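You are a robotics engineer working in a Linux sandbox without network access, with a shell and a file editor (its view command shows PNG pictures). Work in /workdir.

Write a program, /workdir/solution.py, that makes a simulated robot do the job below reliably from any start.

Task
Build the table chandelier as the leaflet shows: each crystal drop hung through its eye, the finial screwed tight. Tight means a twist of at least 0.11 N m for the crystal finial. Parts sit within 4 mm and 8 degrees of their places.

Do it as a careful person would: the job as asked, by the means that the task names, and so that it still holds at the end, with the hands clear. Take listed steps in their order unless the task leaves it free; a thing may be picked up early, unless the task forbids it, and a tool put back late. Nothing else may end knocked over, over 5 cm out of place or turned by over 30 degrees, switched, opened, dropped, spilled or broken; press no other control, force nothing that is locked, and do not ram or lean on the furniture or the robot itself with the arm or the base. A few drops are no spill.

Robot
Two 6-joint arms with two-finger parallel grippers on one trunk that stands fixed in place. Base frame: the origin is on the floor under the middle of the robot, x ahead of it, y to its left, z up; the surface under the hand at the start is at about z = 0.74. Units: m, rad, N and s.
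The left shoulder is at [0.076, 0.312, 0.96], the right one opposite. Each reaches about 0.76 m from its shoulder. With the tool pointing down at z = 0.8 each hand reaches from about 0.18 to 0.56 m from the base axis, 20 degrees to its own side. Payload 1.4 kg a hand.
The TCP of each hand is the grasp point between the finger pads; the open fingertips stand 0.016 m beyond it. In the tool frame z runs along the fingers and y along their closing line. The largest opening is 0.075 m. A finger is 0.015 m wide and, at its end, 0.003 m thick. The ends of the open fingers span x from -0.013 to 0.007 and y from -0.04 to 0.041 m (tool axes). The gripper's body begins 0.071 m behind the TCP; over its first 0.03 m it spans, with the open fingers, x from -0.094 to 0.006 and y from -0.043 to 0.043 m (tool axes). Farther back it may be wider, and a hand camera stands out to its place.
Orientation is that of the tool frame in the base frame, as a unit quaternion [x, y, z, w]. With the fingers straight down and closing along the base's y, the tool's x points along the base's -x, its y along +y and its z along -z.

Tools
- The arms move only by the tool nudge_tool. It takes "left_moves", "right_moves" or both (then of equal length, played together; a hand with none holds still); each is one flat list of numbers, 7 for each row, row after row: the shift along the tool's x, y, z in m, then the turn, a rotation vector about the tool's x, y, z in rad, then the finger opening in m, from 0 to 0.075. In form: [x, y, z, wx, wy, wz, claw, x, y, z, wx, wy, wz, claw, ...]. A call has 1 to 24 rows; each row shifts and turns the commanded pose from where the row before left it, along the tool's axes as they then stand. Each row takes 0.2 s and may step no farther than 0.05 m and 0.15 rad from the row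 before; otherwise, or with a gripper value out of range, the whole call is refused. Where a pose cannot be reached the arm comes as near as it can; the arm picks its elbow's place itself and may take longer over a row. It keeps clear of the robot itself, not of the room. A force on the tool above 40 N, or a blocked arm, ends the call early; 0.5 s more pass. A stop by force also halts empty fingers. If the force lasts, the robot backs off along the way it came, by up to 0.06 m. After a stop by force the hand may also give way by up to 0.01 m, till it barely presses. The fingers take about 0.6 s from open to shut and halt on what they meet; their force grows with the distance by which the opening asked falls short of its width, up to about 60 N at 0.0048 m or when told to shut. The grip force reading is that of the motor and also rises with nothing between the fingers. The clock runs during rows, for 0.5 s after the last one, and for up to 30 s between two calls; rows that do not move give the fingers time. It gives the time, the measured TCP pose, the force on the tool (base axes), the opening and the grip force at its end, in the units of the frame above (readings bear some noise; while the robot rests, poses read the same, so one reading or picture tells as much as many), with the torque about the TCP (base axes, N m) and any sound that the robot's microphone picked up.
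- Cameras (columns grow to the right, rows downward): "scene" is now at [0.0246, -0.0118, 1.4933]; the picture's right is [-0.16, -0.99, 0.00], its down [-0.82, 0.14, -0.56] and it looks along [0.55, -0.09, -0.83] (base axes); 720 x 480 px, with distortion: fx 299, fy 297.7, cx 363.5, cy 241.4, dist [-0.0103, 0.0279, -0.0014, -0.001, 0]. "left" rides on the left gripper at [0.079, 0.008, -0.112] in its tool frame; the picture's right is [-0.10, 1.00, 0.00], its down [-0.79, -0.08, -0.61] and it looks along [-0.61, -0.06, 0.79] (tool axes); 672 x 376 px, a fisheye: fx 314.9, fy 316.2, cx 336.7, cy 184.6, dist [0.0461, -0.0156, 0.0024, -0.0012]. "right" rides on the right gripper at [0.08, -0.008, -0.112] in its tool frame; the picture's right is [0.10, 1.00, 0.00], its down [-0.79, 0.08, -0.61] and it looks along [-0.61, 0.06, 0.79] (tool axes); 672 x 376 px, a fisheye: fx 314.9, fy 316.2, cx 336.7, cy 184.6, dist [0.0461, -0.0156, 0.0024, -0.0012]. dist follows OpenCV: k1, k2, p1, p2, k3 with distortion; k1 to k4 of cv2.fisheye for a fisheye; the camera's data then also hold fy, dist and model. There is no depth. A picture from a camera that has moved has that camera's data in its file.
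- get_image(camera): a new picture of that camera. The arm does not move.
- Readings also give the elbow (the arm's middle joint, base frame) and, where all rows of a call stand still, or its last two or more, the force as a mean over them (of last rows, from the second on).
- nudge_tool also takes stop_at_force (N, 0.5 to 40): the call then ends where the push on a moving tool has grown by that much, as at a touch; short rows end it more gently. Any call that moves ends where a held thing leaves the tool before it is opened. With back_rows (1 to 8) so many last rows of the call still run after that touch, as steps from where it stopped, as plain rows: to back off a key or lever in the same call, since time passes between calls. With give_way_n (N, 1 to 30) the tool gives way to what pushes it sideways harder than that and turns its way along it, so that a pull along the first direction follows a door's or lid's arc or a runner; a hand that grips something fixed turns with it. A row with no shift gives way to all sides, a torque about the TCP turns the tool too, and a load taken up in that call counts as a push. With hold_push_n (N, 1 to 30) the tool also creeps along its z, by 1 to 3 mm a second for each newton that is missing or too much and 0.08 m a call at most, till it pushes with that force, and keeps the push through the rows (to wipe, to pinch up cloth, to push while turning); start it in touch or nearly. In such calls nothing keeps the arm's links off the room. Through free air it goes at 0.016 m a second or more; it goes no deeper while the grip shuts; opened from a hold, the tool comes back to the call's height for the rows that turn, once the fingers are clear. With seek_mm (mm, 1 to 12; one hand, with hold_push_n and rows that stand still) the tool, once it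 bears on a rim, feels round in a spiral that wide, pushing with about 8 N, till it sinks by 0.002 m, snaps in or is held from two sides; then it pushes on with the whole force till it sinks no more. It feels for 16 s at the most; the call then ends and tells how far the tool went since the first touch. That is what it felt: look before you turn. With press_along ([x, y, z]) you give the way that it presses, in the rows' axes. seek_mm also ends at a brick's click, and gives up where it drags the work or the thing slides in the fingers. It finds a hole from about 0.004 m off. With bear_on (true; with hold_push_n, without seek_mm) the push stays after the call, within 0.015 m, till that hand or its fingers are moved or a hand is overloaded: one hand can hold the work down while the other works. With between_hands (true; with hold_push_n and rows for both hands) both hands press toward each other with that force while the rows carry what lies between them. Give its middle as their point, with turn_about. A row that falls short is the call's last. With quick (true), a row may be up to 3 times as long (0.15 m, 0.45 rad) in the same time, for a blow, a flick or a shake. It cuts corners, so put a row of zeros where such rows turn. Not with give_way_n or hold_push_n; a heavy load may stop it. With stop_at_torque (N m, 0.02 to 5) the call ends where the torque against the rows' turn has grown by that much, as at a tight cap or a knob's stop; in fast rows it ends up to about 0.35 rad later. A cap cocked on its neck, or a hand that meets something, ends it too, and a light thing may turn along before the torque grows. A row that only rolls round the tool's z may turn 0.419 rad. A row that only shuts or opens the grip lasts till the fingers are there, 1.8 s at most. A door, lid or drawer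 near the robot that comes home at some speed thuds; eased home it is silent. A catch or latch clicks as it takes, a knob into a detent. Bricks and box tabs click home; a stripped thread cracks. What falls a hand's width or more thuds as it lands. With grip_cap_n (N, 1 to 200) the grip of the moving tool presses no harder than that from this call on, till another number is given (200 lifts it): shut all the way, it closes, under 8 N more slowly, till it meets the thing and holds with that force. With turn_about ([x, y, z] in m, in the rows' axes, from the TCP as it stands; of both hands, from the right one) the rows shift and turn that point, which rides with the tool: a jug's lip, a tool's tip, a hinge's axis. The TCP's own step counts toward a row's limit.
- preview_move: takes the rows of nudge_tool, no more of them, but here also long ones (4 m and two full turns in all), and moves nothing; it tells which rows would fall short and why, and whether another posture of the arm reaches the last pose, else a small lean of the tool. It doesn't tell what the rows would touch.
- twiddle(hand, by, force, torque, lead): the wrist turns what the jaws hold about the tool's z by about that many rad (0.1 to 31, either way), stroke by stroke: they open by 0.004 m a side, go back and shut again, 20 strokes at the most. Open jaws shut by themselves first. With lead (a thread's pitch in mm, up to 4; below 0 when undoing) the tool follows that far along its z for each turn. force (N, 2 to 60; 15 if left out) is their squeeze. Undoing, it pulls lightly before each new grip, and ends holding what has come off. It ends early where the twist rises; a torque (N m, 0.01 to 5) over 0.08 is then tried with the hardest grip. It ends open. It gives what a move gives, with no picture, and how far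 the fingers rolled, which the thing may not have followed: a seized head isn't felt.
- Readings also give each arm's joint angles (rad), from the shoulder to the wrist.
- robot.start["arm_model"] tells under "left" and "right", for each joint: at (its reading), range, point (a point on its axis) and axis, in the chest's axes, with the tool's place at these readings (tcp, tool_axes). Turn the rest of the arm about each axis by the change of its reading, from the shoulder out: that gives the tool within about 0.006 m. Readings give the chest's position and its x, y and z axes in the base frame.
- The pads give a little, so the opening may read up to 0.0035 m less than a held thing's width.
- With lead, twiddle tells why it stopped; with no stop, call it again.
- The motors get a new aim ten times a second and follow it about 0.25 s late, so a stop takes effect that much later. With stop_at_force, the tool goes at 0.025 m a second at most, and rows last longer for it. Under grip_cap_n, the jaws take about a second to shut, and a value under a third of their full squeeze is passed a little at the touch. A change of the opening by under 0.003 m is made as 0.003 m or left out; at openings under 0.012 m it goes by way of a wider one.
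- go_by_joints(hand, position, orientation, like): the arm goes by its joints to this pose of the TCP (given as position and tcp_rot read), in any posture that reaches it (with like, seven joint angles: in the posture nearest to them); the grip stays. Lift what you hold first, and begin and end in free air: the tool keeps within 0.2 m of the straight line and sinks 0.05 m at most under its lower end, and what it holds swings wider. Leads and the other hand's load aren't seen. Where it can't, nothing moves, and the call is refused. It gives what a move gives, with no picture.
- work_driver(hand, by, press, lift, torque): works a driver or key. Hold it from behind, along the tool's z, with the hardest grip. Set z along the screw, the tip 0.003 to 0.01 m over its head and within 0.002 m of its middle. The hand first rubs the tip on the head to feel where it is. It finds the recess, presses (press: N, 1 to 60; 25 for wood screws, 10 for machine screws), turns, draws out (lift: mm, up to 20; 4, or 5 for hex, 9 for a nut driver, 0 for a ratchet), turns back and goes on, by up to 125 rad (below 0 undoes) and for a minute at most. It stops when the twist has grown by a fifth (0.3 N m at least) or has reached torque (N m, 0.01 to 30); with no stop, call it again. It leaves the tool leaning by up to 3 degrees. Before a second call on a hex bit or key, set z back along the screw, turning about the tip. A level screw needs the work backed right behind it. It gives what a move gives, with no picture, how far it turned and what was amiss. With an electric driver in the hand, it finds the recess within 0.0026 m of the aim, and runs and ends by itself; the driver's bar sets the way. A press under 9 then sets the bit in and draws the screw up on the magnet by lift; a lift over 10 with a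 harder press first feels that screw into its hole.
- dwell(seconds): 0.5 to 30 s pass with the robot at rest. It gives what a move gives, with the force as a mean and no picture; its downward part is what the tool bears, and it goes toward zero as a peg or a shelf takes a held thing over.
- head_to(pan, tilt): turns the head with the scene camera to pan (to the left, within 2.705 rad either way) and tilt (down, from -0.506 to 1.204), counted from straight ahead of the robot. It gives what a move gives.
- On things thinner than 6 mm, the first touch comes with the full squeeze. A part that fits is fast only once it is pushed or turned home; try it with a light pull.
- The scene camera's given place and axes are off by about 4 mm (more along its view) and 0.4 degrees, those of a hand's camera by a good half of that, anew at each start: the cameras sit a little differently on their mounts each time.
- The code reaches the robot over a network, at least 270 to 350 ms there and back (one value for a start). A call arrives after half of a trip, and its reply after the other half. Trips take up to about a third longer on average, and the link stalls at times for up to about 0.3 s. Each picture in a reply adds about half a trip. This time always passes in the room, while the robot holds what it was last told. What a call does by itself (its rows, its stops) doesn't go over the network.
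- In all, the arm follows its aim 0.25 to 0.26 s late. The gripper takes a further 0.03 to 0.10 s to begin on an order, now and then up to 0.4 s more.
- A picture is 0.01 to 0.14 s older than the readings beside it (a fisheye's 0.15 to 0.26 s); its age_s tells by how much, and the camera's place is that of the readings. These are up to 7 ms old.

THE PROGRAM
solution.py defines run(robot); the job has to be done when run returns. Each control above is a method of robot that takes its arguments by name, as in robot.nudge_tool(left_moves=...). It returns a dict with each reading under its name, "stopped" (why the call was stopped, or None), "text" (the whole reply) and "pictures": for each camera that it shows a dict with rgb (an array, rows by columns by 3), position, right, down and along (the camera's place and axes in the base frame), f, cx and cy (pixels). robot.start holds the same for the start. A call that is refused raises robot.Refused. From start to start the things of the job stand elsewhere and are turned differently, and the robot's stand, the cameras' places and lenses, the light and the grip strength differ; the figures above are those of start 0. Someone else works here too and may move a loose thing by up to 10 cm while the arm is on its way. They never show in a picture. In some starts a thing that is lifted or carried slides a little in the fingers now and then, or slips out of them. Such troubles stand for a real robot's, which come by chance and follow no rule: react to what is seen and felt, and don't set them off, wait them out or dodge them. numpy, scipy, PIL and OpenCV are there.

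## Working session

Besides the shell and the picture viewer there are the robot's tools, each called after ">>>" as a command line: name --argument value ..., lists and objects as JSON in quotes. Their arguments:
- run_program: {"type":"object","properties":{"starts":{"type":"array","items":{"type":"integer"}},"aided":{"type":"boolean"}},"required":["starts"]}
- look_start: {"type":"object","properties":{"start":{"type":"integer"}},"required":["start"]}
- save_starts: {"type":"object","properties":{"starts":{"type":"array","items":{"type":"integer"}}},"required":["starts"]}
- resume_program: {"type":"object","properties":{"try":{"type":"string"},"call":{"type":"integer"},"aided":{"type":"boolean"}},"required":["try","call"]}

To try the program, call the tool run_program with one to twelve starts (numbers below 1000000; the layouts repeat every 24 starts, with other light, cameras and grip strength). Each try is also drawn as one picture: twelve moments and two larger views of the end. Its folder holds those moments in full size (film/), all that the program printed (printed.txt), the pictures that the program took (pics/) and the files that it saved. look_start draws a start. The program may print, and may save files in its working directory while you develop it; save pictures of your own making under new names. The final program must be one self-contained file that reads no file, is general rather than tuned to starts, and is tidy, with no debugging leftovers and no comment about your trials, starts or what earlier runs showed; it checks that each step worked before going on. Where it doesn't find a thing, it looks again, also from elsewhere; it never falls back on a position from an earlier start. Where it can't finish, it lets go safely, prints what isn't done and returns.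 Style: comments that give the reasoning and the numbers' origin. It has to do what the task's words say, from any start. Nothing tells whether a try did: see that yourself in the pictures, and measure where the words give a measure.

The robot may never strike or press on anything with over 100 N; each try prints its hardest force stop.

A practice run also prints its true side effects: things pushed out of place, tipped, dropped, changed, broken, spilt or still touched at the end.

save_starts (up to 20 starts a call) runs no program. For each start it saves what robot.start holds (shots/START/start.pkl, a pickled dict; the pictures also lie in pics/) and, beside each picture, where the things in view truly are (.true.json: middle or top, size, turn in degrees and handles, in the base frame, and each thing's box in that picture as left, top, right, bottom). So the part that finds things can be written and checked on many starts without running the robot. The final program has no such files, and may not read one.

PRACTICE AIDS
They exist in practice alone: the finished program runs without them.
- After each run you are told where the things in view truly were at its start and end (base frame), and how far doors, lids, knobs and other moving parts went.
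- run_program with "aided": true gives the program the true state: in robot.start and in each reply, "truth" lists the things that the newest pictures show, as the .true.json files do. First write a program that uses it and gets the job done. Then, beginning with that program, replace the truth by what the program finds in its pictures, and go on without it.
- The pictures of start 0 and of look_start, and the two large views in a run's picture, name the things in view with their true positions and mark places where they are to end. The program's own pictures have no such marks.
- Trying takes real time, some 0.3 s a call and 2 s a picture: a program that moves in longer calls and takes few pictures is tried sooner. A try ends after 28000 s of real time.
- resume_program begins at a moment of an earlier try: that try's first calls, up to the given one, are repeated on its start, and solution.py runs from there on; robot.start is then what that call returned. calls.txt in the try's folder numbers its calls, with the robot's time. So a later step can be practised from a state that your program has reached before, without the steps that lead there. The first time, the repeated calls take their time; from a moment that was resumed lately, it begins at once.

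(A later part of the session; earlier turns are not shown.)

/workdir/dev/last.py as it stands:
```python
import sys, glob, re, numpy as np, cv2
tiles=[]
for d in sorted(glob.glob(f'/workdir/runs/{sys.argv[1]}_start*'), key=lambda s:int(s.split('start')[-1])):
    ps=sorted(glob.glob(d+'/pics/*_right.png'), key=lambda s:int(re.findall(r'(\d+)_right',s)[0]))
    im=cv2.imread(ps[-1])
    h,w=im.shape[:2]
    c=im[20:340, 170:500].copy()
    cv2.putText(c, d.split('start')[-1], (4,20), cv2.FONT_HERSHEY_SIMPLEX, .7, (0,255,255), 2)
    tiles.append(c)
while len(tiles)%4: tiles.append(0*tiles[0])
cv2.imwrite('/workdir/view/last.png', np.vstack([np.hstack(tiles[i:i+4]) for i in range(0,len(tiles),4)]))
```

View /workdir/view/a.png

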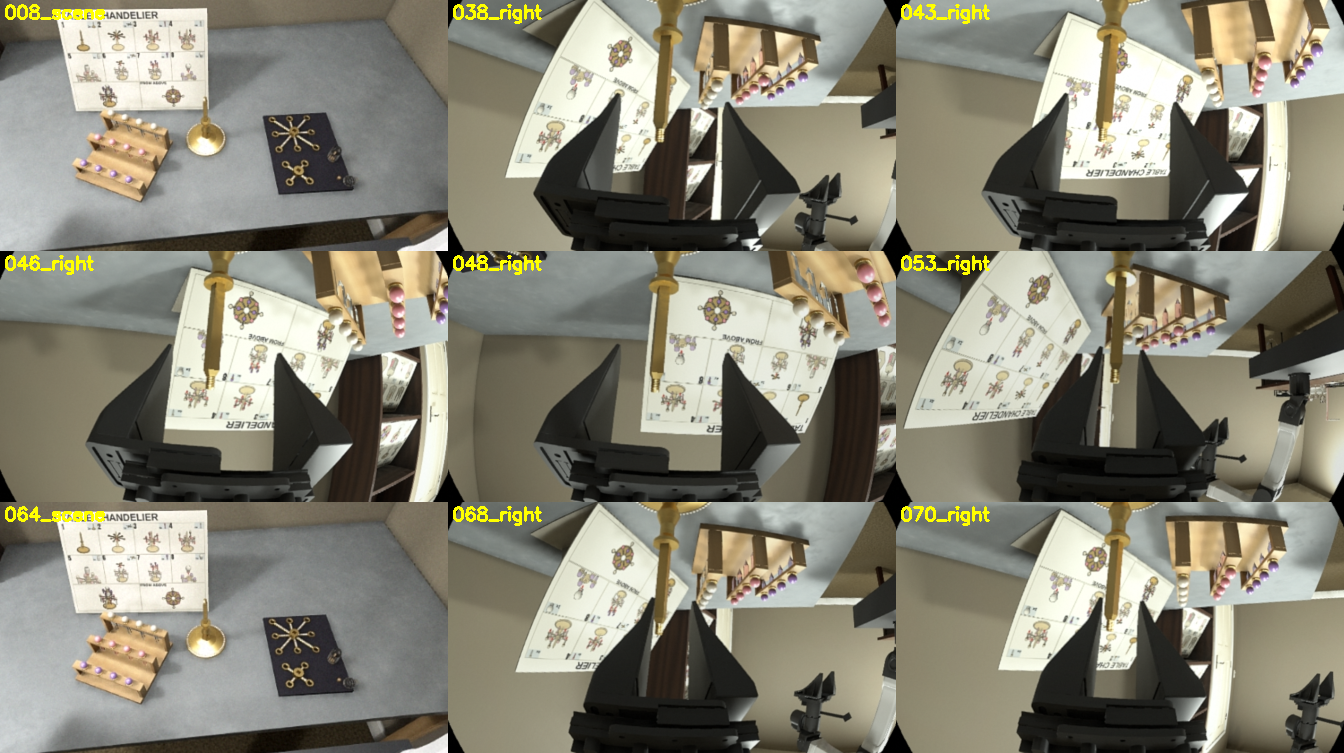

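>>> run_program --starts '[108,109,110,111,112,113,114,115,116,117,118,119]'

```text
start 108: the program ran to its end; ended at 1846 s after 744 calls; force stops 0; side effects: none; picture: runs/037_start108/film.png
truly, at the start (base frame, m): chandelier foot middle [0.505, -0.088, 0.835], turned -12.0 degrees; large star middle [0.572, -0.338, 0.759], turned -39.0 degrees; crystal spacer middle [0.492, -0.437, 0.775], turned -84.0 degrees; small star middle [0.441, -0.334, 0.759], turned -39.0 degrees; clear crystal drop middle [0.566, 0.248, 0.804], turned -59.0 degrees; clear crystal drop middle [0.589, 0.21, 0.804], turned -59.0 degrees; clear crystal drop middle [0.611, 0.172, 0.804], turned -59.0 degrees; clear crystal drop middle [0.634, 0.135, 0.804], turned -59.0 degrees; pink crystal drop middle [0.502, 0.209, 0.796], turned -59.0 degrees; pink crystal drop middle [0.524, 0.172, 0.796], turned -59.0 degrees; pink crystal drop middle [0.547, 0.134, 0.796], turned -59.0 degrees; pink crystal drop middle [0.57, 0.096, 0.796], turned -59.0 degrees; purple crystal drop middle [0.437, 0.171, 0.788], turned -59.0 degrees; purple crystal drop middle [0.46, 0.133, 0.788], turned -59.0 degrees; purple crystal drop middle [0.483, 0.095, 0.788], turned -59.0 degrees; purple crystal drop middle [0.505, 0.058, 0.788], turned -59.0 degrees
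truly, at the end (base frame, m): chandelier foot middle [0.368, -0.039, 0.835], turned -53.0 degrees; large star middle [0.368, -0.039, 0.844], turned -51.0 degrees; crystal spacer middle [0.368, -0.039, 0.878], turned -56.0 degrees; small star middle [0.368, -0.039, 0.912], turned -52.0 degrees; clear crystal drop middle [0.31, -0.087, 0.816], turned -150.0 degrees; clear crystal drop middle [0.417, -0.098, 0.816], turned -111.0 degrees; clear crystal drop middle [0.426, 0.009, 0.816], turned -139.0 degrees; clear crystal drop middle [0.32, 0.019, 0.816], turned -124.0 degrees; pink crystal drop middle [0.363, -0.093, 0.824], turned -142.0 degrees; pink crystal drop middle [0.421, -0.045, 0.824], turned -141.0 degrees; pink crystal drop middle [0.314, -0.034, 0.824], turned -85.0 degrees; pink crystal drop middle [0.373, 0.014, 0.824], turned -101.0 degrees; purple crystal drop middle [0.339, -0.063, 0.9], turned -165.0 degrees; purple crystal drop middle [0.398, -0.016, 0.9], turned -142.0 degrees; purple crystal drop middle [0.392, -0.07, 0.9], turned -75.0 degrees; purple crystal drop middle [0.345, -0.01, 0.9], turned -102.0 degrees
The chandelier is built.

start 109: the program ran to its end; ended at 1939 s after 790 calls; force stops 0; side effects: none; picture: runs/037_start109/film.png
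truly, at the start (base frame, m): chandelier foot middle [0.514, -0.11, 0.835], turned -180.0 degrees; large star middle [0.542, -0.331, 0.759], turned -23.0 degrees; crystal spacer middle [0.493, -0.448, 0.775], turned -68.0 degrees; small star middle [0.415, -0.363, 0.759], turned -23.0 degrees; clear crystal drop middle [0.526, 0.168, 0.804], turned -88.0 degrees; clear crystal drop middle [0.527, 0.124, 0.804], turned -88.0 degrees; clear crystal drop middle [0.529, 0.08, 0.804], turned -88.0 degrees; clear crystal drop middle [0.531, 0.036, 0.804], turned -88.0 degrees; pink crystal drop middle [0.451, 0.165, 0.796], turned -88.0 degrees; pink crystal drop middle [0.452, 0.121, 0.796], turned -88.0 degrees; pink crystal drop middle [0.454, 0.077, 0.796], turned -88.0 degrees; pink crystal drop middle [0.456, 0.033, 0.796], turned -88.0 degrees; purple crystal drop middle [0.376, 0.162, 0.788], turned -88.0 degrees; purple crystal drop middle [0.377, 0.118, 0.788], turned -88.0 degrees; purple crystal drop middle [0.379, 0.074, 0.788], turned -88.0 degrees; purple crystal drop middle [0.381, 0.03, 0.788], turned -88.0 degrees
truly, at the end (base frame, m): chandelier foot middle [0.36, -0.119, 0.835], turned 137.0 degrees; large star middle [0.36, -0.119, 0.844], turned 49.0 degrees; crystal spacer middle [0.36, -0.119, 0.878], turned -32.0 degrees; small star middle [0.36, -0.119, 0.912], turned 50.0 degrees; clear crystal drop middle [0.417, -0.169, 0.816], turned -172.0 degrees; clear crystal drop middle [0.311, -0.177, 0.816], turned -146.0 degrees; clear crystal drop middle [0.409, -0.063, 0.816], turned -121.0 degrees; clear crystal drop middle [0.303, -0.069, 0.816], turned -122.0 degrees; pink crystal drop middle [0.363, -0.174, 0.824], turned -83.0 degrees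; pink crystal drop middle [0.414, -0.117, 0.824], turned -151.0 degrees; pink crystal drop middle [0.307, -0.123, 0.824], turned -94.0 degrees; pink crystal drop middle [0.356, -0.066, 0.824], turned -130.0 degrees; purple crystal drop middle [0.336, -0.147, 0.9], turned -162.0 degrees; purple crystal drop middle [0.389, -0.144, 0.9], turned -118.0 degrees; purple crystal drop middle [0.384, -0.089, 0.9], turned -138.0 degrees; purple crystal drop middle [0.331, -0.095, 0.9], turned -110.0 degrees
The chandelier is built.

start 110: the program ran to its end; ended at 1950 s after 794 calls; force stops 0; side effects: none; picture: runs/037_start110/film.png
truly, at the start (base frame, m): chandelier foot middle [0.576, 0.001, 0.835], turned 101.0 degrees; large star middle [0.55, -0.208, 0.759], turned -45.0 degrees; crystal spacer middle [0.46, -0.298, 0.775], turned -90.0 degrees; small star middle [0.42, -0.19, 0.759], turned -45.0 degrees; clear crystal drop middle [0.614, 0.309, 0.804], turned -120.0 degrees; clear crystal drop middle [0.593, 0.27, 0.804], turned -120.0 degrees; clear crystal drop middle [0.571, 0.232, 0.804], turned -120.0 degrees; clear crystal drop middle [0.549, 0.194, 0.804], turned -120.0 degrees; pink crystal drop middle [0.549, 0.346, 0.796], turned -120.0 degrees; pink crystal drop middle [0.527, 0.307, 0.796], turned -120.0 degrees; pink crystal drop middle [0.506, 0.269, 0.796], turned -120.0 degrees; pink crystal drop middle [0.484, 0.231, 0.796], turned -120.0 degrees; purple crystal drop middle [0.484, 0.383, 0.788], turned -120.0 degrees; purple crystal drop middle [0.462, 0.344, 0.788], turned -120.0 degrees; purple crystal drop middle [0.44, 0.306, 0.788], turned -120.0 degrees; purple crystal drop middle [0.419, 0.268,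 0.788], turned -120.0 degrees
truly, at the end (base frame, m): chandelier foot middle [0.367, -0.039, 0.835], turned 147.0 degrees; large star middle [0.367, -0.039, 0.844], turned -31.0 degrees; crystal spacer middle [0.367, -0.038, 0.878], turned -51.0 degrees; small star middle [0.367, -0.039, 0.912], turned -30.0 degrees; clear crystal drop middle [0.329, -0.105, 0.816], turned -120.0 degrees; clear crystal drop middle [0.405, 0.027, 0.816], turned -180.0 degrees; clear crystal drop middle [0.433, -0.078, 0.816], turned -149.0 degrees; clear crystal drop middle [0.302, -0.001, 0.816], turned -159.0 degrees; pink crystal drop middle [0.38, -0.092, 0.824], turned 169.0 degrees; pink crystal drop middle [0.419, -0.025, 0.824], turned -118.0 degrees; pink crystal drop middle [0.315, -0.053, 0.824], turned 179.0 degrees; pink crystal drop middle [0.354, 0.012, 0.824], turned -179.0 degrees; purple crystal drop middle [0.348, -0.071, 0.9], turned 138.0 degrees; purple crystal drop middle [0.4, -0.057, 0.9], turned -178.0 degrees; purple crystal drop middle [0.386, -0.005, 0.9], turned 172.0 degrees; purple crystal drop middle [0.334, -0.019, 0.9], turned -159.0 degrees
Trouble with the large star: the right arm was stopped: stopped in row 13 (right hand): the arm was blocked; the commanded pose is now the measured one
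The chandelier is built.

start 111: the program ran to its end; ended at 1927 s after 806 calls; force stops 0; side effects: none; picture: runs/037_start111/film.png
truly, at the start (base frame, m): chandelier foot middle [0.523, -0.04, 0.835], turned 95.0 degrees; large star middle [0.498, -0.298, 0.759], turned -47.0 degrees; crystal spacer middle [0.404, -0.384, 0.775], turned -92.0 degrees; small star middle [0.368, -0.275, 0.759], turned -47.0 degrees; clear crystal drop middle [0.51, 0.25, 0.804], turned -106.0 degrees; clear crystal drop middle [0.498, 0.208, 0.804], turned -106.0 degrees; clear crystal drop middle [0.486, 0.165, 0.804], turned -106.0 degrees; clear crystal drop middle [0.474, 0.123, 0.804], turned -106.0 degrees; pink crystal drop middle [0.437, 0.27, 0.796], turned -106.0 degrees; pink crystal drop middle [0.425, 0.228, 0.796], turned -106.0 degrees; pink crystal drop middle [0.414, 0.186, 0.796], turned -106.0 degrees; pink crystal drop middle [0.402, 0.143, 0.796], turned -106.0 degrees; purple crystal drop middle [0.365, 0.291, 0.788], turned -106.0 degrees; purple crystal drop middle [0.353, 0.248, 0.788], turned -106.0 degrees; purple crystal drop middle [0.341, 0.206, 0.788], turned -106.0 degrees; purple crystal drop middle [0.329, 0.164, 0.788], turned -106.0 degrees
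truly, at the end (base frame, m): chandelier foot middle [0.314, -0.031, 0.835], turned 134.0 degrees; large star middle [0.314, -0.031, 0.844], turned 45.0 degrees; crystal spacer middle [0.314, -0.031, 0.878], turned -46.0 degrees; small star middle [0.314, -0.031, 0.912], turned -47.0 degrees; clear crystal drop middle [0.261, -0.084, 0.816], turned 144.0 degrees; clear crystal drop middle [0.368, 0.022, 0.816], turned -154.0 degrees; clear crystal drop middle [0.261, 0.022, 0.816], turned -155.0 degrees; clear crystal drop middle [0.368, -0.086, 0.816], turned -146.0 degrees; pink crystal drop middle [0.369, -0.032, 0.824], turned -147.0 degrees; pink crystal drop middle [0.261, -0.031, 0.824], turned -176.0 degrees; pink crystal drop middle [0.314, -0.085, 0.824], turned -168.0 degrees; pink crystal drop middle [0.315, 0.022, 0.824], turned -164.0 degrees; purple crystal drop middle [0.342, -0.005, 0.9], turned 162.0 degrees; purple crystal drop middle [0.287, -0.057, 0.9], turned 148.0 degrees; purple crystal drop middle [0.341, -0.058, 0.9], turned -156.0 degrees; purple crystal drop middle [0.289, -0.004, 0.9], turned -149.0 degrees
Trouble with the large star: the foot slides in the fingers
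The chandelier is built.

start 112: the program ran to its end; ended at 1858 s after 747 calls; force stops 0; side effects: none; picture: runs/037_start112/film.png
truly, at the start (base frame, m): chandelier foot middle [0.553, -0.088, 0.835], turned 69.0 degrees; large star middle [0.554, -0.321, 0.759], turned -53.0 degrees; crystal spacer middle [0.453, -0.397, 0.775], turned -98.0 degrees; small star middle [0.428, -0.285, 0.759], turned -53.0 degrees; clear crystal drop middle [0.577, 0.237, 0.804], turned -92.0 degrees; clear crystal drop middle [0.575, 0.193, 0.804], turned -92.0 degrees; clear crystal drop middle [0.573, 0.149, 0.804], turned -92.0 degrees; clear crystal drop middle [0.571, 0.105, 0.804], turned -92.0 degrees; pink crystal drop middle [0.502, 0.24, 0.796], turned -92.0 degrees; pink crystal drop middle [0.5, 0.196, 0.796], turned -92.0 degrees; pink crystal drop middle [0.498, 0.152, 0.796], turned -92.0 degrees; pink crystal drop middle [0.496, 0.109, 0.796], turned -92.0 degrees; purple crystal drop middle [0.427, 0.244, 0.788], turned -92.0 degrees; purple crystal drop middle [0.425, 0.2, 0.788], turned -92.0 degrees; purple crystal drop middle [0.423, 0.156, 0.788], turned -92.0 degrees; purple crystal drop middle [0.421, 0.112, 0.788], turned -92.0 degrees
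truly, at the end (base frame, m): chandelier foot middle [0.365, -0.041, 0.835], turned 59.0 degrees; large star middle [0.365, -0.041, 0.844], turned -31.0 degrees; crystal spacer middle [0.365, -0.041, 0.878], turned -42.0 degrees; small star middle [0.365, -0.04, 0.912], turned 58.0 degrees; clear crystal drop middle [0.327, -0.105, 0.816], turned 178.0 degrees; clear crystal drop middle [0.431, -0.079, 0.816], turned -129.0 degrees; clear crystal drop middle [0.404, 0.025, 0.816], turned -139.0 degrees; clear crystal drop middle [0.3, -0.002, 0.816], turned -122.0 degrees; pink crystal drop middle [0.417, -0.027, 0.824], turned -91.0 degrees; pink crystal drop middle [0.313, -0.054, 0.824], turned -153.0 degrees; pink crystal drop middle [0.379, -0.093, 0.824], turned -142.0 degrees; pink crystal drop middle [0.352, 0.011, 0.824], turned -140.0 degrees; purple crystal drop middle [0.345, -0.072, 0.9], turned -168.0 degrees; purple crystal drop middle [0.397, -0.06, 0.9], turned -131.0 degrees; purple crystal drop middle [0.386, -0.007, 0.9], turned -153.0 degrees; purple crystal drop middle [0.333, -0.02, 0.9], turned -125.0 degrees
Trouble with the small star: the right arm was stopped: stopped in row 6 (right hand): the held thing left the tool; the commanded pose is now the measured one
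The chandelier is built.

start 113: the program ran to its end; ended at 1930 s after 790 calls; force stops 0; side effects: none; picture: runs/037_start113/film.png
truly, at the start (base frame, m): chandelier foot middle [0.528, 0.093, 0.835], turned 1.0 degrees; large star middle [0.603, -0.166, 0.759], turned -57.0 degrees; crystal spacer middle [0.496, -0.235, 0.775], turned -102.0 degrees; small star middle [0.48, -0.121, 0.759], turned -57.0 degrees; clear crystal drop middle [0.601, 0.392, 0.804], turned -98.0 degrees; clear crystal drop middle [0.595, 0.349, 0.804], turned -98.0 degrees; clear crystal drop middle [0.589, 0.305, 0.804], turned -98.0 degrees; clear crystal drop middle [0.584, 0.262, 0.804], turned -98.0 degrees; pink crystal drop middle [0.527, 0.402, 0.796], turned -98.0 degrees; pink crystal drop middle [0.521, 0.359, 0.796], turned -98.0 degrees; pink crystal drop middle [0.515, 0.315, 0.796], turned -98.0 degrees; pink crystal drop middle [0.509, 0.271, 0.796], turned -98.0 degrees; purple crystal drop middle [0.452, 0.412, 0.788], turned -98.0 degrees; purple crystal drop middle [0.446, 0.369, 0.788], turned -98.0 degrees; purple crystal drop middle [0.441, 0.325, 0.788], turned -98.0 degrees; purple crystal drop middle [0.435, 0.281, 0.788], turned -98.0 degrees
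truly, at the end (base frame, m): chandelier foot middle [0.418, 0.021, 0.835], turned -28.0 degrees; large star middle [0.418, 0.022, 0.844], turned -28.0 degrees; crystal spacer middle [0.419, 0.021, 0.878], turned -78.0 degrees; small star middle [0.418, 0.022, 0.912], turned -29.0 degrees; clear crystal drop middle [0.383, -0.045, 0.816], turned 152.0 degrees; clear crystal drop middle [0.454, 0.088, 0.816], turned -159.0 degrees; clear crystal drop middle [0.485, -0.015, 0.816], turned -150.0 degrees; clear crystal drop middle [0.352, 0.058, 0.816], turned -143.0 degrees; pink crystal drop middle [0.47, 0.037, 0.824], turned 142.0 degrees; pink crystal drop middle [0.434, -0.03, 0.824], turned -170.0 degrees; pink crystal drop middle [0.367, 0.007, 0.824], turned -123.0 degrees; pink crystal drop middle [0.403, 0.073, 0.824], turned -148.0 degrees; purple crystal drop middle [0.399, -0.011, 0.9], turned 162.0 degrees; purple crystal drop middle [0.436, 0.054, 0.9], turned 170.0 degrees; purple crystal drop middle [0.45, 0.003, 0.9], turned -151.0 degrees; purple crystal drop middle [0.385, 0.04, 0.9], turned -134.0 degrees
Trouble with the finial: a pose is out of the right arm's reach
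The chandelier is built.

start 114: the program ran to its end; ended at 1866 s after 746 calls; force stops 0; side effects: none; picture: runs/037_start114/film.png
truly, at the start (base frame, m): chandelier foot middle [0.437, -0.06, 0.835], turned 109.0 degrees; large star middle [0.52, -0.282, 0.759], turned -34.0 degrees; crystal spacer middle [0.449, -0.388, 0.775], turned -79.0 degrees; small star middle [0.389, -0.29, 0.759], turned -34.0 degrees; clear crystal drop middle [0.51, 0.255, 0.804], turned -71.0 degrees; clear crystal drop middle [0.524, 0.213, 0.804], turned -71.0 degrees; clear crystal drop middle [0.538, 0.172, 0.804], turned -71.0 degrees; clear crystal drop middle [0.552, 0.13, 0.804], turned -71.0 degrees; pink crystal drop middle [0.438, 0.231, 0.796], turned -71.0 degrees; pink crystal drop middle [0.453, 0.189, 0.796], turned -71.0 degrees; pink crystal drop middle [0.467, 0.148, 0.796], turned -71.0 degrees; pink crystal drop middle [0.481, 0.106, 0.796], turned -71.0 degrees; purple crystal drop middle [0.367, 0.207, 0.788], turned -71.0 degrees; purple crystal drop middle [0.382, 0.165, 0.788], turned -71.0 degrees; purple crystal drop middle [0.396, 0.124, 0.788], turned -71.0 degrees; purple crystal drop middle [0.41, 0.082, 0.788], turned -71.0 degrees
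truly, at the end (base frame, m): chandelier foot middle [0.323, -0.056, 0.835], turned 143.0 degrees; large star middle [0.323, -0.057, 0.844], turned 56.0 degrees; crystal spacer middle [0.323, -0.056, 0.878], turned -24.0 degrees; small star middle [0.323, -0.056, 0.912], turned -35.0 degrees; clear crystal drop middle [0.281, -0.12, 0.816], turned -164.0 degrees; clear crystal drop middle [0.365, 0.006, 0.816], turned -113.0 degrees; clear crystal drop middle [0.261, -0.014, 0.816], turned -112.0 degrees; clear crystal drop middle [0.387, -0.1, 0.816], turned -102.0 degrees; pink crystal drop middle [0.376, -0.047, 0.824], turned -63.0 degrees; pink crystal drop middle [0.271, -0.067, 0.824], turned -57.0 degrees; pink crystal drop middle [0.334, -0.11, 0.824], turned -124.0 degrees; pink crystal drop middle [0.313, -0.004, 0.824], turned -119.0 degrees; purple crystal drop middle [0.302, -0.088, 0.9], turned -145.0 degrees; purple crystal drop middle [0.345, -0.026, 0.9], turned -132.0 degrees; purple crystal drop middle [0.293, -0.035, 0.9], turned -96.0 degrees; purple crystal drop middle [0.354, -0.079, 0.9], turned -97.0 degrees
The chandelier is built.

start 115: the program ran to its end; ended at 1935 s after 796 calls; force stops 0; side effects: none; picture: runs/037_start115/film.png
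truly, at the start (base frame, m): chandelier foot middle [0.534, -0.054, 0.835], turned -105.0 degrees; large star middle [0.593, -0.278, 0.759], turned -38.0 degrees; crystal spacer middle [0.514, -0.378, 0.775], turned -83.0 degrees; small star middle [0.462, -0.275, 0.759], turned -38.0 degrees; clear crystal drop middle [0.557, 0.27, 0.804], turned -83.0 degrees; clear crystal drop middle [0.562, 0.226, 0.804], turned -83.0 degrees; clear crystal drop middle [0.567, 0.182, 0.804], turned -83.0 degrees; clear crystal drop middle [0.572, 0.138, 0.804], turned -83.0 degrees; pink crystal drop middle [0.482, 0.261, 0.796], turned -83.0 degrees; pink crystal drop middle [0.487, 0.217, 0.796], turned -83.0 degrees; pink crystal drop middle [0.492, 0.173, 0.796], turned -83.0 degrees; pink crystal drop middle [0.498, 0.13, 0.796], turned -83.0 degrees; purple crystal drop middle [0.408, 0.252, 0.788], turned -83.0 degrees; purple crystal drop middle [0.413, 0.208, 0.788], turned -83.0 degrees; purple crystal drop middle [0.418, 0.164, 0.788], turned -83.0 degrees; purple crystal drop middle [0.423, 0.121, 0.788], turned -83.0 degrees
truly, at the end (base frame, m): chandelier foot middle [0.414, -0.055, 0.835], turned -128.0 degrees; large star middle [0.414, -0.055, 0.844], turned -37.0 degrees; crystal spacer middle [0.414, -0.055, 0.878], turned -48.0 degrees; small star middle [0.414, -0.055, 0.912], turned -35.0 degrees; clear crystal drop middle [0.475, -0.101, 0.816], turned -158.0 degrees; clear crystal drop middle [0.368, -0.116, 0.816], turned -149.0 degrees; clear crystal drop middle [0.459, 0.005, 0.816], turned -138.0 degrees; clear crystal drop middle [0.354, -0.01, 0.816], turned -130.0 degrees; pink crystal drop middle [0.422, -0.109, 0.824], turned -87.0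 degrees; pink crystal drop middle [0.468, -0.048, 0.824], turned -178.0 degrees; pink crystal drop middle [0.361, -0.063, 0.824], turned -101.0 degrees; pink crystal drop middle [0.407, -0.002, 0.824], turned -138.0 degrees; purple crystal drop middle [0.393, -0.085, 0.9], turned -167.0 degrees; purple crystal drop middle [0.445, -0.076, 0.9], turned -116.0 degrees; purple crystal drop middle [0.435, -0.023, 0.9], turned -142.0 degrees; purple crystal drop middle [0.383, -0.034, 0.9], turned -114.0 degrees
The chandelier is built.

start 116: the program ran to its end; ended at 1930 s after 786 calls; force stops 0; side effects: none; picture: runs/037_start116/film.png
truly, at the start (base frame, m): chandelier foot middle [0.542, 0.068, 0.835], turned -26.0 degrees; large star middle [0.5, -0.158, 0.759], turned -45.0 degrees; crystal spacer middle [0.41, -0.248, 0.775], turned -90.0 degrees; small star middle [0.37, -0.14, 0.759], turned -45.0 degrees; clear crystal drop middle [0.544, 0.389, 0.804], turned -117.0 degrees; clear crystal drop middle [0.524, 0.35, 0.804], turned -117.0 degrees; clear crystal drop middle [0.504, 0.311, 0.804], turned -117.0 degrees; clear crystal drop middle [0.484, 0.271, 0.804], turned -117.0 degrees; pink crystal drop middle [0.477, 0.423, 0.796], turned -117.0 degrees; pink crystal drop middle [0.457, 0.384, 0.796], turned -117.0 degrees; pink crystal drop middle [0.438, 0.344, 0.796], turned -117.0 degrees; pink crystal drop middle [0.418, 0.305, 0.796], turned -117.0 degrees; purple crystal drop middle [0.41, 0.457, 0.788], turned -117.0 degrees; purple crystal drop middle [0.391, 0.418, 0.788], turned -117.0 degrees; purple crystal drop middle [0.371, 0.378, 0.788], turned -117.0 degrees; purple crystal drop middle [0.351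, 0.339, 0.788], turned -117.0 degrees
truly, at the end (base frame, m): chandelier foot middle [0.318, -0.002, 0.835], turned -32.0 degrees; large star middle [0.318, -0.002, 0.844], turned -29.0 degrees; crystal spacer middle [0.319, -0.001, 0.878], turned -52.0 degrees; small star middle [0.318, -0.002, 0.912], turned -29.0 degrees; clear crystal drop middle [0.282, -0.068, 0.816], turned 139.0 degrees; clear crystal drop middle [0.355, 0.065, 0.816], turned -158.0 degrees; clear crystal drop middle [0.386, -0.039, 0.816], turned -168.0 degrees; clear crystal drop middle [0.253, 0.035, 0.816], turned -159.0 degrees; pink crystal drop middle [0.371, 0.013, 0.824], turned -160.0 degrees; pink crystal drop middle [0.334, -0.054, 0.824], turned -180.0 degrees; pink crystal drop middle [0.267, -0.016, 0.824], turned 119.0 degrees; pink crystal drop middle [0.304, 0.05, 0.824], turned 173.0 degrees; purple crystal drop middle [0.3, -0.035, 0.9], turned 128.0 degrees; purple crystal drop middle [0.336, 0.032, 0.9], turned 154.0 degrees; purple crystal drop middle [0.286, 0.016, 0.9], turned 180.0 degrees; purple crystal drop middle [0.352, -0.021, 0.9], turned -168.0 degrees
The chandelier is built.

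start 117: the program ran to its end; ended at 1784 s after 706 calls; force stops 0; side effects: none; picture: runs/037_start117/film.png
truly, at the start (base frame, m): chandelier foot middle [0.59, -0.034, 0.835], turned 61.0 degrees; large star middle [0.55, -0.305, 0.759], turned -41.0 degrees; crystal spacer middle [0.467, -0.402, 0.775], turned -86.0 degrees; small star middle [0.419, -0.297, 0.759], turned -41.0 degrees; clear crystal drop middle [0.513, 0.241, 0.804], turned -100.0 degrees; clear crystal drop middle [0.506, 0.198, 0.804], turned -100.0 degrees; clear crystal drop middle [0.498, 0.154, 0.804], turned -100.0 degrees; clear crystal drop middle [0.491, 0.111, 0.804], turned -100.0 degrees; pink crystal drop middle [0.439, 0.254, 0.796], turned -100.0 degrees; pink crystal drop middle [0.432, 0.21, 0.796], turned -100.0 degrees; pink crystal drop middle [0.424, 0.167, 0.796], turned -100.0 degrees; pink crystal drop middle [0.417, 0.124, 0.796], turned -100.0 degrees; purple crystal drop middle [0.366, 0.267, 0.788], turned -100.0 degrees; purple crystal drop middle [0.358, 0.223, 0.788], turned -100.0 degrees; purple crystal drop middle [0.35, 0.18, 0.788], turned -100.0 degrees; purple crystal drop middle [0.343, 0.137, 0.788], turned -100.0 degrees
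truly, at the end (base frame, m): chandelier foot middle [0.368, -0.042, 0.835], turned 58.0 degrees; large star middle [0.368, -0.042, 0.844], turned -31.0 degrees; crystal spacer middle [0.368, -0.041, 0.878], turned -33.0 degrees; small star middle [0.368, -0.042, 0.912], turned -30.0 degrees; clear crystal drop middle [0.433, -0.082, 0.816], turned -142.0 degrees; clear crystal drop middle [0.328, -0.106, 0.816], turned 167.0 degrees; clear crystal drop middle [0.407, 0.022, 0.816], turned -130.0 degrees; clear crystal drop middle [0.304, -0.002, 0.816], turned -134.0 degrees; pink crystal drop middle [0.381, -0.095, 0.824], turned -91.0 degrees; pink crystal drop middle [0.42, -0.03, 0.824], turned 159.0 degrees; pink crystal drop middle [0.316, -0.055, 0.824], turned -100.0 degrees; pink crystal drop middle [0.356, 0.01, 0.824], turned -144.0 degrees; purple crystal drop middle [0.35, -0.075, 0.9], turned 178.0 degrees; purple crystal drop middle [0.387, -0.008, 0.9], turned -166.0 degrees; purple crystal drop middle [0.402, -0.061, 0.9], turned -130.0 degrees; purple crystal drop middle [0.336, -0.022, 0.9], turned -124.0 degrees
The chandelier is built.

start 118: the program ran to its end; ended at 1906 s after 757 calls; force stops 0; side effects: none; picture: runs/037_start118/film.png
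truly, at the start (base frame, m): chandelier foot middle [0.5, -0.046, 0.835], turned -53.0 degrees; large star middle [0.514, -0.297, 0.759], turned -49.0 degrees; crystal spacer middle [0.418, -0.381, 0.775], turned -94.0 degrees; small star middle [0.385, -0.27, 0.759], turned -49.0 degrees; clear crystal drop middle [0.478, 0.231, 0.804], turned -87.0 degrees; clear crystal drop middle [0.48, 0.187, 0.804], turned -87.0 degrees; clear crystal drop middle [0.483, 0.143, 0.804], turned -87.0 degrees; clear crystal drop middle [0.485, 0.099, 0.804], turned -87.0 degrees; pink crystal drop middle [0.403, 0.227, 0.796], turned -87.0 degrees; pink crystal drop middle [0.406, 0.183, 0.796], turned -87.0 degrees; pink crystal drop middle [0.408, 0.139, 0.796], turned -87.0 degrees; pink crystal drop middle [0.41, 0.096, 0.796], turned -87.0 degrees; purple crystal drop middle [0.329, 0.224, 0.788], turned -87.0 degrees; purple crystal drop middle [0.331, 0.18, 0.788], turned -87.0 degrees; purple crystal drop middle [0.333, 0.136, 0.788], turned -87.0 degrees; purple crystal drop middle [0.335, 0.092, 0.788], turned -87.0 degrees
truly, at the end (base frame, m): chandelier foot middle [0.318, -0.06, 0.835], turned -37.0 degrees; large star middle [0.318, -0.06, 0.844], turned 52.0 degrees; crystal spacer middle [0.318, -0.06, 0.878], turned -37.0 degrees; small star middle [0.318, -0.06, 0.912], turned -38.0 degrees; clear crystal drop middle [0.378, -0.106, 0.816], turned -117.0 degrees; clear crystal drop middle [0.272, -0.12, 0.816], turned -170.0 degrees; clear crystal drop middle [0.364, -0.001, 0.816], turned -128.0 degrees; clear crystal drop middle [0.258, -0.014, 0.816], turned -118.0 degrees; pink crystal drop middle [0.372, -0.054, 0.824], turned -77.0 degrees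; pink crystal drop middle [0.265, -0.067, 0.824], turned -71.0 degrees; pink crystal drop middle [0.325, -0.113, 0.824], turned -128.0 degrees; pink crystal drop middle [0.311, -0.007, 0.824], turned -137.0 degrees; purple crystal drop middle [0.295, -0.09, 0.9], turned -161.0 degrees; purple crystal drop middle [0.348, -0.084, 0.9], turned -116.0 degrees; purple crystal drop middle [0.34, -0.031, 0.9], turned -144.0 degrees; purple crystal drop middle [0.288, -0.038, 0.9], turned -108.0 degrees
Trouble with the large star: the large star does not go down
The chandelier is built.

start 119: the program ran to its end; ended at 1959 s after 762 calls; force stops 0; side effects: none; picture: runs/037_start119/film.png
truly, at the start (base frame, m): chandelier foot middle [0.535, -0.004, 0.835], turned -3.0 degrees; large star middle [0.555, -0.261, 0.759], turned -44.0 degrees; crystal spacer middle [0.466, -0.351, 0.775], turned -89.0 degrees; small star middle [0.425, -0.244, 0.759], turned -44.0 degrees; clear crystal drop middle [0.602, 0.319, 0.804], turned -72.0 degrees; clear crystal drop middle [0.616, 0.277, 0.804], turned -72.0 degrees; clear crystal drop middle [0.63, 0.236, 0.804], turned -72.0 degrees; clear crystal drop middle [0.644, 0.194, 0.804], turned -72.0 degrees; pink crystal drop middle [0.531, 0.296, 0.796], turned -72.0 degrees; pink crystal drop middle [0.545, 0.254, 0.796], turned -72.0 degrees; pink crystal drop middle [0.559, 0.212, 0.796], turned -72.0 degrees; pink crystal drop middle [0.572, 0.17, 0.796], turned -72.0 degrees; purple crystal drop middle [0.46, 0.272, 0.788], turned -72.0 degrees; purple crystal drop middle [0.474, 0.23, 0.788], turned -72.0 degrees; purple crystal drop middle [0.487, 0.189, 0.788], turned -72.0 degrees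; purple crystal drop middle [0.501, 0.147, 0.788], turned -72.0 degrees
truly, at the end (base frame, m): chandelier foot middle [0.371, -0.044, 0.835], turned -32.0 degrees; large star middle [0.371, -0.044, 0.844], turned -30.0 degrees; crystal spacer middle [0.371, -0.044, 0.878], turned -41.0 degrees; small star middle [0.371, -0.044, 0.912], turned -31.0 degrees; clear crystal drop middle [0.333, -0.11, 0.816], turned 178.0 degrees; clear crystal drop middle [0.437, -0.082, 0.816], turned -113.0 degrees; clear crystal drop middle [0.408, 0.021, 0.816], turned -139.0 degrees; clear crystal drop middle [0.305, -0.007, 0.816], turned -111.0 degrees; pink crystal drop middle [0.385, -0.097, 0.824], turned -135.0 degrees; pink crystal drop middle [0.423, -0.03, 0.824], turned -180.0 degrees; pink crystal drop middle [0.319, -0.058, 0.824], turned -82.0 degrees; pink crystal drop middle [0.357, 0.007, 0.824], turned -97.0 degrees; purple crystal drop middle [0.352, -0.077, 0.9], turned -162.0 degrees; purple crystal drop middle [0.391, -0.011, 0.9], turned -138.0 degrees; purple crystal drop middle [0.404, -0.064, 0.9], turned -109.0 degrees; purple crystal drop middle [0.339, -0.025, 0.9], turned -99.0 degrees
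The chandelier is built.
```

```bash
cd /workdir; cat src/60_workshop.py
```

```text
# ---------------------------------------------------------------------------
# The workshop: the things, looking at them, and ways that keep clear of them.
# ---------------------------------------------------------------------------

GOOD_SHARE = 0.6        # right fits bear out 0.7 of an outline or more, wrong ones little over half at best
FAINT_SHARE = 0.45      # glass, and white beads before the white leaflet, show less of theirs
WIDE_BERTH = 30 * MM    # more clearance than this is worth no detour
EASY_ROOM = 0.08        # rad to a joint's limit: enough for its offset and its lead


def on_table(shift, yaw):
    """The doubt about a thing that stands on something level (mm, degrees)."""
    return spread((shift, shift, 0.3), (0.05, 0.05, yaw))


def good_share(parts):
    return FAINT_SHARE if parts[0].stuff in ("glass", "white") else GOOD_SHARE


def turned_doubt(doubt, R):
    both = np.kron(np.eye(2), R)
    return both @ doubt @ both.T


class Drop(Thing):
    def __init__(self, colour, hole, rack):
        super().__init__(colour + " drop", drop_parts(colour), rack.belief, 0, BEAD_HOLD)
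        self.colour, self.slot = colour, pose(rack_place(colour, hole))
        self.put(rack.pose @ self.slot, np.zeros((6, 6)), rack)

    def rest_on(self, base, seat=None):
        super().rest_on(base, seat)
        self.parts = drop_parts(self.colour, alone=base is None)


class Workshop:
    def __init__(self, robot):
        self.robot, self.belief = robot, Belief()
        self.left, self.right = Hand("left", robot, self.belief), Hand("right", robot, self.belief)
        self.things = []
        self.foot = self.add("foot", foot_parts(with_stem=False), 0, STEM_HOLD)
        eight_eyes = [*EYES["pink"], *EYES["clear"]]
        self.large_star = self.add("large star", star_parts(eight_eyes), np.pi / 2, LARGE_STAR_HOLD)
        self.small_star = self.add("small star", star_parts(EYES["purple"]), np.pi / 2, SMALL_STAR_HOLD)
        self.spacer = self.add("spacer", spacer_parts(), 0, SPACER_HOLD)
        self.finial = self.add("finial", finial_parts(), 0, FINIAL_HOLD)
        self.rack = self.add("rack", rack_parts())
        self.mat = self.add("mat", mat_parts())
        self.leaflet = self.add("leaflet", leaflet_parts())
        self.drops = [Drop(colour, hole, self.rack) for colour, hole in product(RACK_ROWS, range(4))]
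        self.things += self.drops
        self.table_edge = None
        self.failures = 0           # of the present step
        self.chance = np.random.default_rng(0)
        self.foot_ready = False     # its pose is known exactly, and it stands where the work is to be done

    def add(self, name, parts, *more):
        self.things.append(Thing(name, parts, self.belief, *more))
        return self.things[-1]

    def other(self, hand):
        return self.left if hand is self.right else self.right

    def placed(self, but=()):
        held = [thing for hand in (self.left, self.right) if hand.load for thing in hand.load.things]
        return [thing for thing in self.things if thing not in (*but, *held)]

    def riders(self, base):
        direct = [thing for thing in self.things if thing.base is base]
        return direct + [rider for thing in direct for rider in self.riders(thing)]

    def whole(self, thing):
        """Its parts and those of its riders, in its frame."""
        return thing.parts + [part.moved(inverse(thing.pose) @ rider.pose)
                              for rider in self.riders(thing) for part in rider.parts]

    def shake(self, thing, doubt):
        thing.shake(doubt, self.riders(thing))

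    def relocate(self, thing, T, doubt):
        """It is now at T, and its riders have gone with it."""
        motion = T @ inverse(thing.pose)
        riders = [(rider, motion @ rider.pose) for rider in self.riders(thing)]
        thing.put(T, doubt)
        for rider, where in riders:
            rider.put(where, spread(0.5, 0.7), rider.base, rider.seat)

    # Looking with a hand's camera.

    def snap(self, hand):
        return Picture(self.robot.get_image(camera=hand.name)["pictures"][hand.name], hand.camera)

    def look(self, hand, *things):
        """Take a picture, improve the belief with these things, and return it and those that were seen."""
        picture = self.snap(hand)
        picture.hide(gripper_parts(hand.opening, hand.side), hand.tool)
        return picture, [thing for thing in things if self.sight(hand, picture, thing)]

    def sight(self, hand, picture, thing):
        """Whether the picture shows the thing where it may be; None if too little of it is in view."""
        # The rack's wood is plain; it is the beads in it that show its place well.
        group = [thing, *self.riders(thing)] if thing is self.rack else [thing]
        others = [(other.parts, other.pose) for other in self.placed(group) if other not in (self.mat, self.leaflet)]
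        if hand.load:
            others.append((hand.load.parts, hand.tool @ hand.load.grip))
        picture.camera = hand.camera
        sighting = Sighting(hand, thing)
        parts = self.whole(thing) if len(group) > 1 else thing.parts
        fit = locate(picture, parts, sighting.expected, sighting.doubt, others)
        # A faint scrap of an outline will do where it is looked for within a few millimetres only.
        vague = np.sqrt(np.trace(sighting.doubt[:3, :3]))
        if fit.in_view < max(16, 0.25 * len(fit.outline.points) * (vague > 6 * MM)):
            return None
        if fit.share < (good_share(thing.parts) if vague > 4 * MM else FAINT_SHARE) or not sighting.allows(fit):
            return False
        sighting.take_in(fit)
        picture.camera = hand.camera
        return True

    def see_fingers(self, hand):
        """The fingers' own outline tells how the camera sits on the gripper."""
        sighting = Sighting(hand, None)
        fit = locate(self.snap(hand), gripper_parts(hand.opening, hand.side), sighting.expected, sighting.doubt)
        if fit.share >= GOOD_SHARE:
            sighting.take_in(fit)

    def viewpoints(self, hand, target, distance, yaw, pitch):
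        """Tool poses that show a point in the free part of the picture beyond the
        fingertips, those nearest to the wish first. Yaw counts from the arm's own direction."""
        options, farther = [], (0, -0.03, 0.03, -0.06, 0.06, 0.1, 0.14)
        for far, side, lean in product(farther, range(-90, 91, 15), range(-15, 61, 15)):
            R = attitude(hand.bearing(target) + side * DEG, lean * DEG)
            T = pose(target - R @ ((distance + far) * unit([-0.4, 0, 1]) + hand.mount[:3, 3]), R)
            options.append((np.hypot(side - yaw, 2 * (lean - pitch)) + 500 * abs(far), T))
        return [T for _, T in sorted(options, key=lambda option: option[0])]

    def go_to_view(self, hand, target, distance=0.22, yaw=0, pitch=15):
        for berth, T in product((WIDE_BERTH, WIDE_BERTH / 2), self.viewpoints(hand, target, distance, yaw, pitch)):
            if self.leeway(hand, T) >= berth:
                with suppress(NoWay):
                    return self.travel(hand, T)
        raise NoWay(f"the {hand.name} hand finds no place to look from")

    # Looking with the scene camera.

    def overview(self):
        """All of the table in one picture; after repeated failures from a little to either side."""
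        for hand in (self.left, self.right):
            self.park(hand)
        self.robot.head_to(pan=-0.1 + (self.failures > 1) * self.chance.uniform(-0.2, 0.2), tilt=0.95)
        return Picture(self.robot.get_image(camera="scene")["pictures"]["scene"])

    @staticmethod
    def scan(picture, parts, height, yaws, xs=(0.28, 0.78), ys=(-0.62, 0.58)):
        """The best fit of a thing that stands anywhere in this part of the table, by default all in reach. It is
        gone through in tiles, as a thing's outline changes with the side it is seen from."""
        finds, step = [], 7 * MM
        for y in np.arange(ys[0] + 0.15, ys[1], 0.3):
            poses = [standing((np.mean(xs), y, height), yaw) for yaw in yaws]
            finds += search(picture, parts, poses, grid((np.ptp(xs) / 2, 0.155), step), step, keep=2)
        finds.sort(key=lambda find: -find[0])
        return best_fit(Fit(picture, parts, T, on_table(10, 6)) for _, T in finds[:4])

    @staticmethod
    def front_edge(picture, y, nearest_thing):
        """The x of the table's front edge near y: the sharpest change in a strip that ends before the things."""
        xs = np.arange(0.17, nearest_thing, 2 * MM)
        points = np.stack(np.meshgrid(xs, y + np.linspace(-0.06, 0.06, 13), [TABLE]), -1)[:, :, 0]
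        values = sample(picture.measures[ANY], picture.project(points))
        changes = np.median(norm(values[:, 4:] - values[:, :-4]), axis=0)
        return xs[2:-2][np.flatnonzero(changes > min(0.25, 0.7 * changes.max()))[-1]]

    # Keeping clear.

    def clearances(self, hand, path, opening=None, ignore=(), with_load=True):
        """For each posture, the least gap to the table, the things and the other arm, up to a wide berth."""
        points, extra = hand.hull(hand.opening if opening is None else opening, with_load)
        stand, along = hand.stand, np.linspace(2, 4, 9)
        cloud = []
        for q in path:
            T, joints, _ = hand.linkage.forward(q)
            forearm = np.transpose([np.interp(along, range(6), column) for column in joints.T])
            cloud.append(carry(stand, np.vstack([carry(T, points), forearm])))
        cloud, extra = np.vstack(cloud), np.tile(np.r_[extra, np.full(len(along), 45 * MM)], len(path))
        gaps = cloud[:, 2] - TABLE
        obstacles = [(thing.parts, thing.pose) for thing in self.placed(ignore)]
        obstacles += [(BODY_PARTS, np.eye(4)), (self.other(hand).links(), np.eye(4))]
        for parts, T in obstacles:
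            corners = carry(T, np.vstack([carry(part.at, part.points) for part in parts]))
            middle, half = (corners.min(0) + corners.max(0)) / 2, np.ptp(corners, axis=0) / 2
            near = np.arange(len(cloud))
            for axis in (2, 1, 0):
                near = near[np.abs(cloud[near, axis] - middle[axis]) < half[axis] + WIDE_BERTH + extra[near]]
            if len(near):
                local = carry(inverse(T), cloud[near])
                gaps[near] = np.min([gaps[near], *(part.distance(local) for part in parts)], axis=0)
        return np.minimum((gaps - extra).reshape(len(path), -1).min(1), WIDE_BERTH)

    def leeway(self, hand, T):
        """The clearance at a tool pose; far below 0 if that is out of easy reach."""
        q, room = hand.solve(T)
        return self.clearances(hand, [q])[0] if room >= EASY_ROOM else -1.0

    def raised(self, hand, q, by):
        """A posture with the tool higher up. High up the wrist cannot point straight
        down, so the tool leans forward, or else is drawn in, as far as the reach needs."""
        T = hand.stand @ hand.linkage.forward(q)[0]
        outward = radial(hand.bearing(T[:3, 3]))
        ways = product(np.arange(0, 0.2, 0.02), (0, 12, 24, 36))
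        for back, lean in sorted(ways, key=lambda way: way[0] + way[1] * 1.5 * MM):
            higher, room = hand.solve(changed(T, np.r_[by * Z - back * outward, lean * DEG * np.cross(outward, Z)]))
            if room > EASY_ROOM:
                return higher
        return q

    def route(self, hand, goal):
        """A path by the joints, which cannot leave the reach: straight, or rising at either end
        or both, whichever is shortest when coming near anything counts as a long way round."""
        start, best, least = hand.true_q, None, np.inf
        tightest = min(self.clearances(hand, [start, goal]).min() - 1 * MM, 8 * MM)
        for up, down in sorted(product((0, 0.04, 0.09, 0.16, 0.24), repeat=2), key=sum):
            corners = np.array([start, self.raised(hand, start, up), self.raised(hand, goal, down), goal])
            path = np.vstack([np.linspace(a, b, int(np.abs(b - a).max() / 0.04) + 1, endpoint=False)
                              for a, b in zip(corners, corners[1:])] + [goal])
            lengths = hand.lengths(path)
            if lengths.sum() < least:
                gaps = self.clearances(hand, path)
                cost = lengths @ (1 + 30 * (1 - gaps[1:] / WIDE_BERTH) ** 2)
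                if gaps.min() >= tightest and cost < least:
                    best, least = path, cost
        return best

    def travel(self, hand, T, speed=0.25):
        goal, room = hand.solve(T)
        path = self.route(hand, goal) if room > 0.02 else None
        if path is None:
            raise NoWay(f"the {hand.name} hand finds no free way")
        hand.run(path, speed)

    def park(self, hand):
        """High up at its own side, where it hides nothing from the scene camera."""
        T = pose((0.22, 0.53 * hand.side, 1.0), attitude(45 * DEG * hand.side, 0))
        if hand.off(T) > 0.02:
            self.travel(hand, T)
```

```bash
cd /workdir && python dev/last.py 037; for s in 110 111 112 118; do echo "== $s"; grep -n "go_by_joints\|head_to" runs/037_start$s/calls.txt | cut -d: -f2 | tr '\n' ';'; echo; ls runs/037_start$s/pics | grep png | grep -n scene | tr '\n' ' '; echo; done; ls runs/037_start110/pics | grep png | head -50 | tr '\n' ' '; echo;  ls runs/037_start111/pics | grep png | head -50 | tr '\n' ' '
```

```text
== 110
1 0.9 s go_by_joints;2 2.0 s go_by_joints;5 12.6 s head_to;48 116.0 s go_by_joints;49 117.1 s go_by_joints;791 1941.1 s go_by_joints;792 1942.1 s go_by_joints;
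3:000_scene.png 4:008_scene.png 
== 111
1 0.9 s go_by_joints;2 1.9 s go_by_joints;5 13.1 s head_to;52 130.4 s go_by_joints;53 131.5 s go_by_joints;803 1917.5 s go_by_joints;804 1918.5 s go_by_joints;
3:000_scene.png 4:008_scene.png 
== 112
1 0.9 s go_by_joints;2 2.0 s go_by_joints;5 13.5 s head_to;341 824.6 s go_by_joints;342 825.7 s go_by_joints;345 833.0 s head_to;744 1848.4 s go_by_joints;745 1849.5 s go_by_joints;
3:000_scene.png 4:008_scene.png 101:395_scene.png 
== 118
1 1.0 s go_by_joints;2 2.1 s go_by_joints;5 13.4 s head_to;90 234.7 s go_by_joints;91 235.8 s go_by_joints;754 1896.3 s go_by_joints;755 1897.5 s go_by_joints;
3:000_scene.png 4:008_scene.png 
000_left.png 000_right.png 000_scene.png 008_scene.png 011_right.png 012_right.png 015_right.png 016_right.png 019_right.png 021_right.png 024_right.png 027_right.png 029_right.png 032_right.png 035_right.png 039_right.png 041_right.png 044_right.png 046_right.png 049_right.png 052_right.png 056_right.png 071_right.png 074_right.png 076_right.png 078_right.png 081_right.png 084_right.png 087_right.png 090_right.png 092_right.png 094_right.png 117_right.png 120_right.png 123_right.png 126_right.png 129_right.png 131_right.png 133_right.png 135_right.png 143_right.png 146_right.png 148_right.png 150_right.png 153_right.png 155_right.png 166_right.png 171_left.png 172_left.png 174_left.png 
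000_left.png 000_right.png 000_scene.png 008_scene.png 011_right.png 012_right.png 015_right.png 016_right.png 018_right.png 021_right.png 023_right.png 026_right.png 028_right.png 032_right.png 034_right.png 038_right.png 041_right.png 043_right.png 046_right.png 048_right.png 054_right.png 058_right.png 076_right.png 078_right.png 081_right.png 083_right.png 085_right.png 089_right.png 092_right.png 094_right.png 096_right.png 099_right.png 122_right.png 126_right.png 128_right.png 132_right.png 134_right.png 136_right.png 139_right.png 142_right.png 149_right.png 152_right.png 154_right.png 157_right.png 159_right.png 161_right.png 173_right.png 178_left.png 179_left.png 181_left.png 
```

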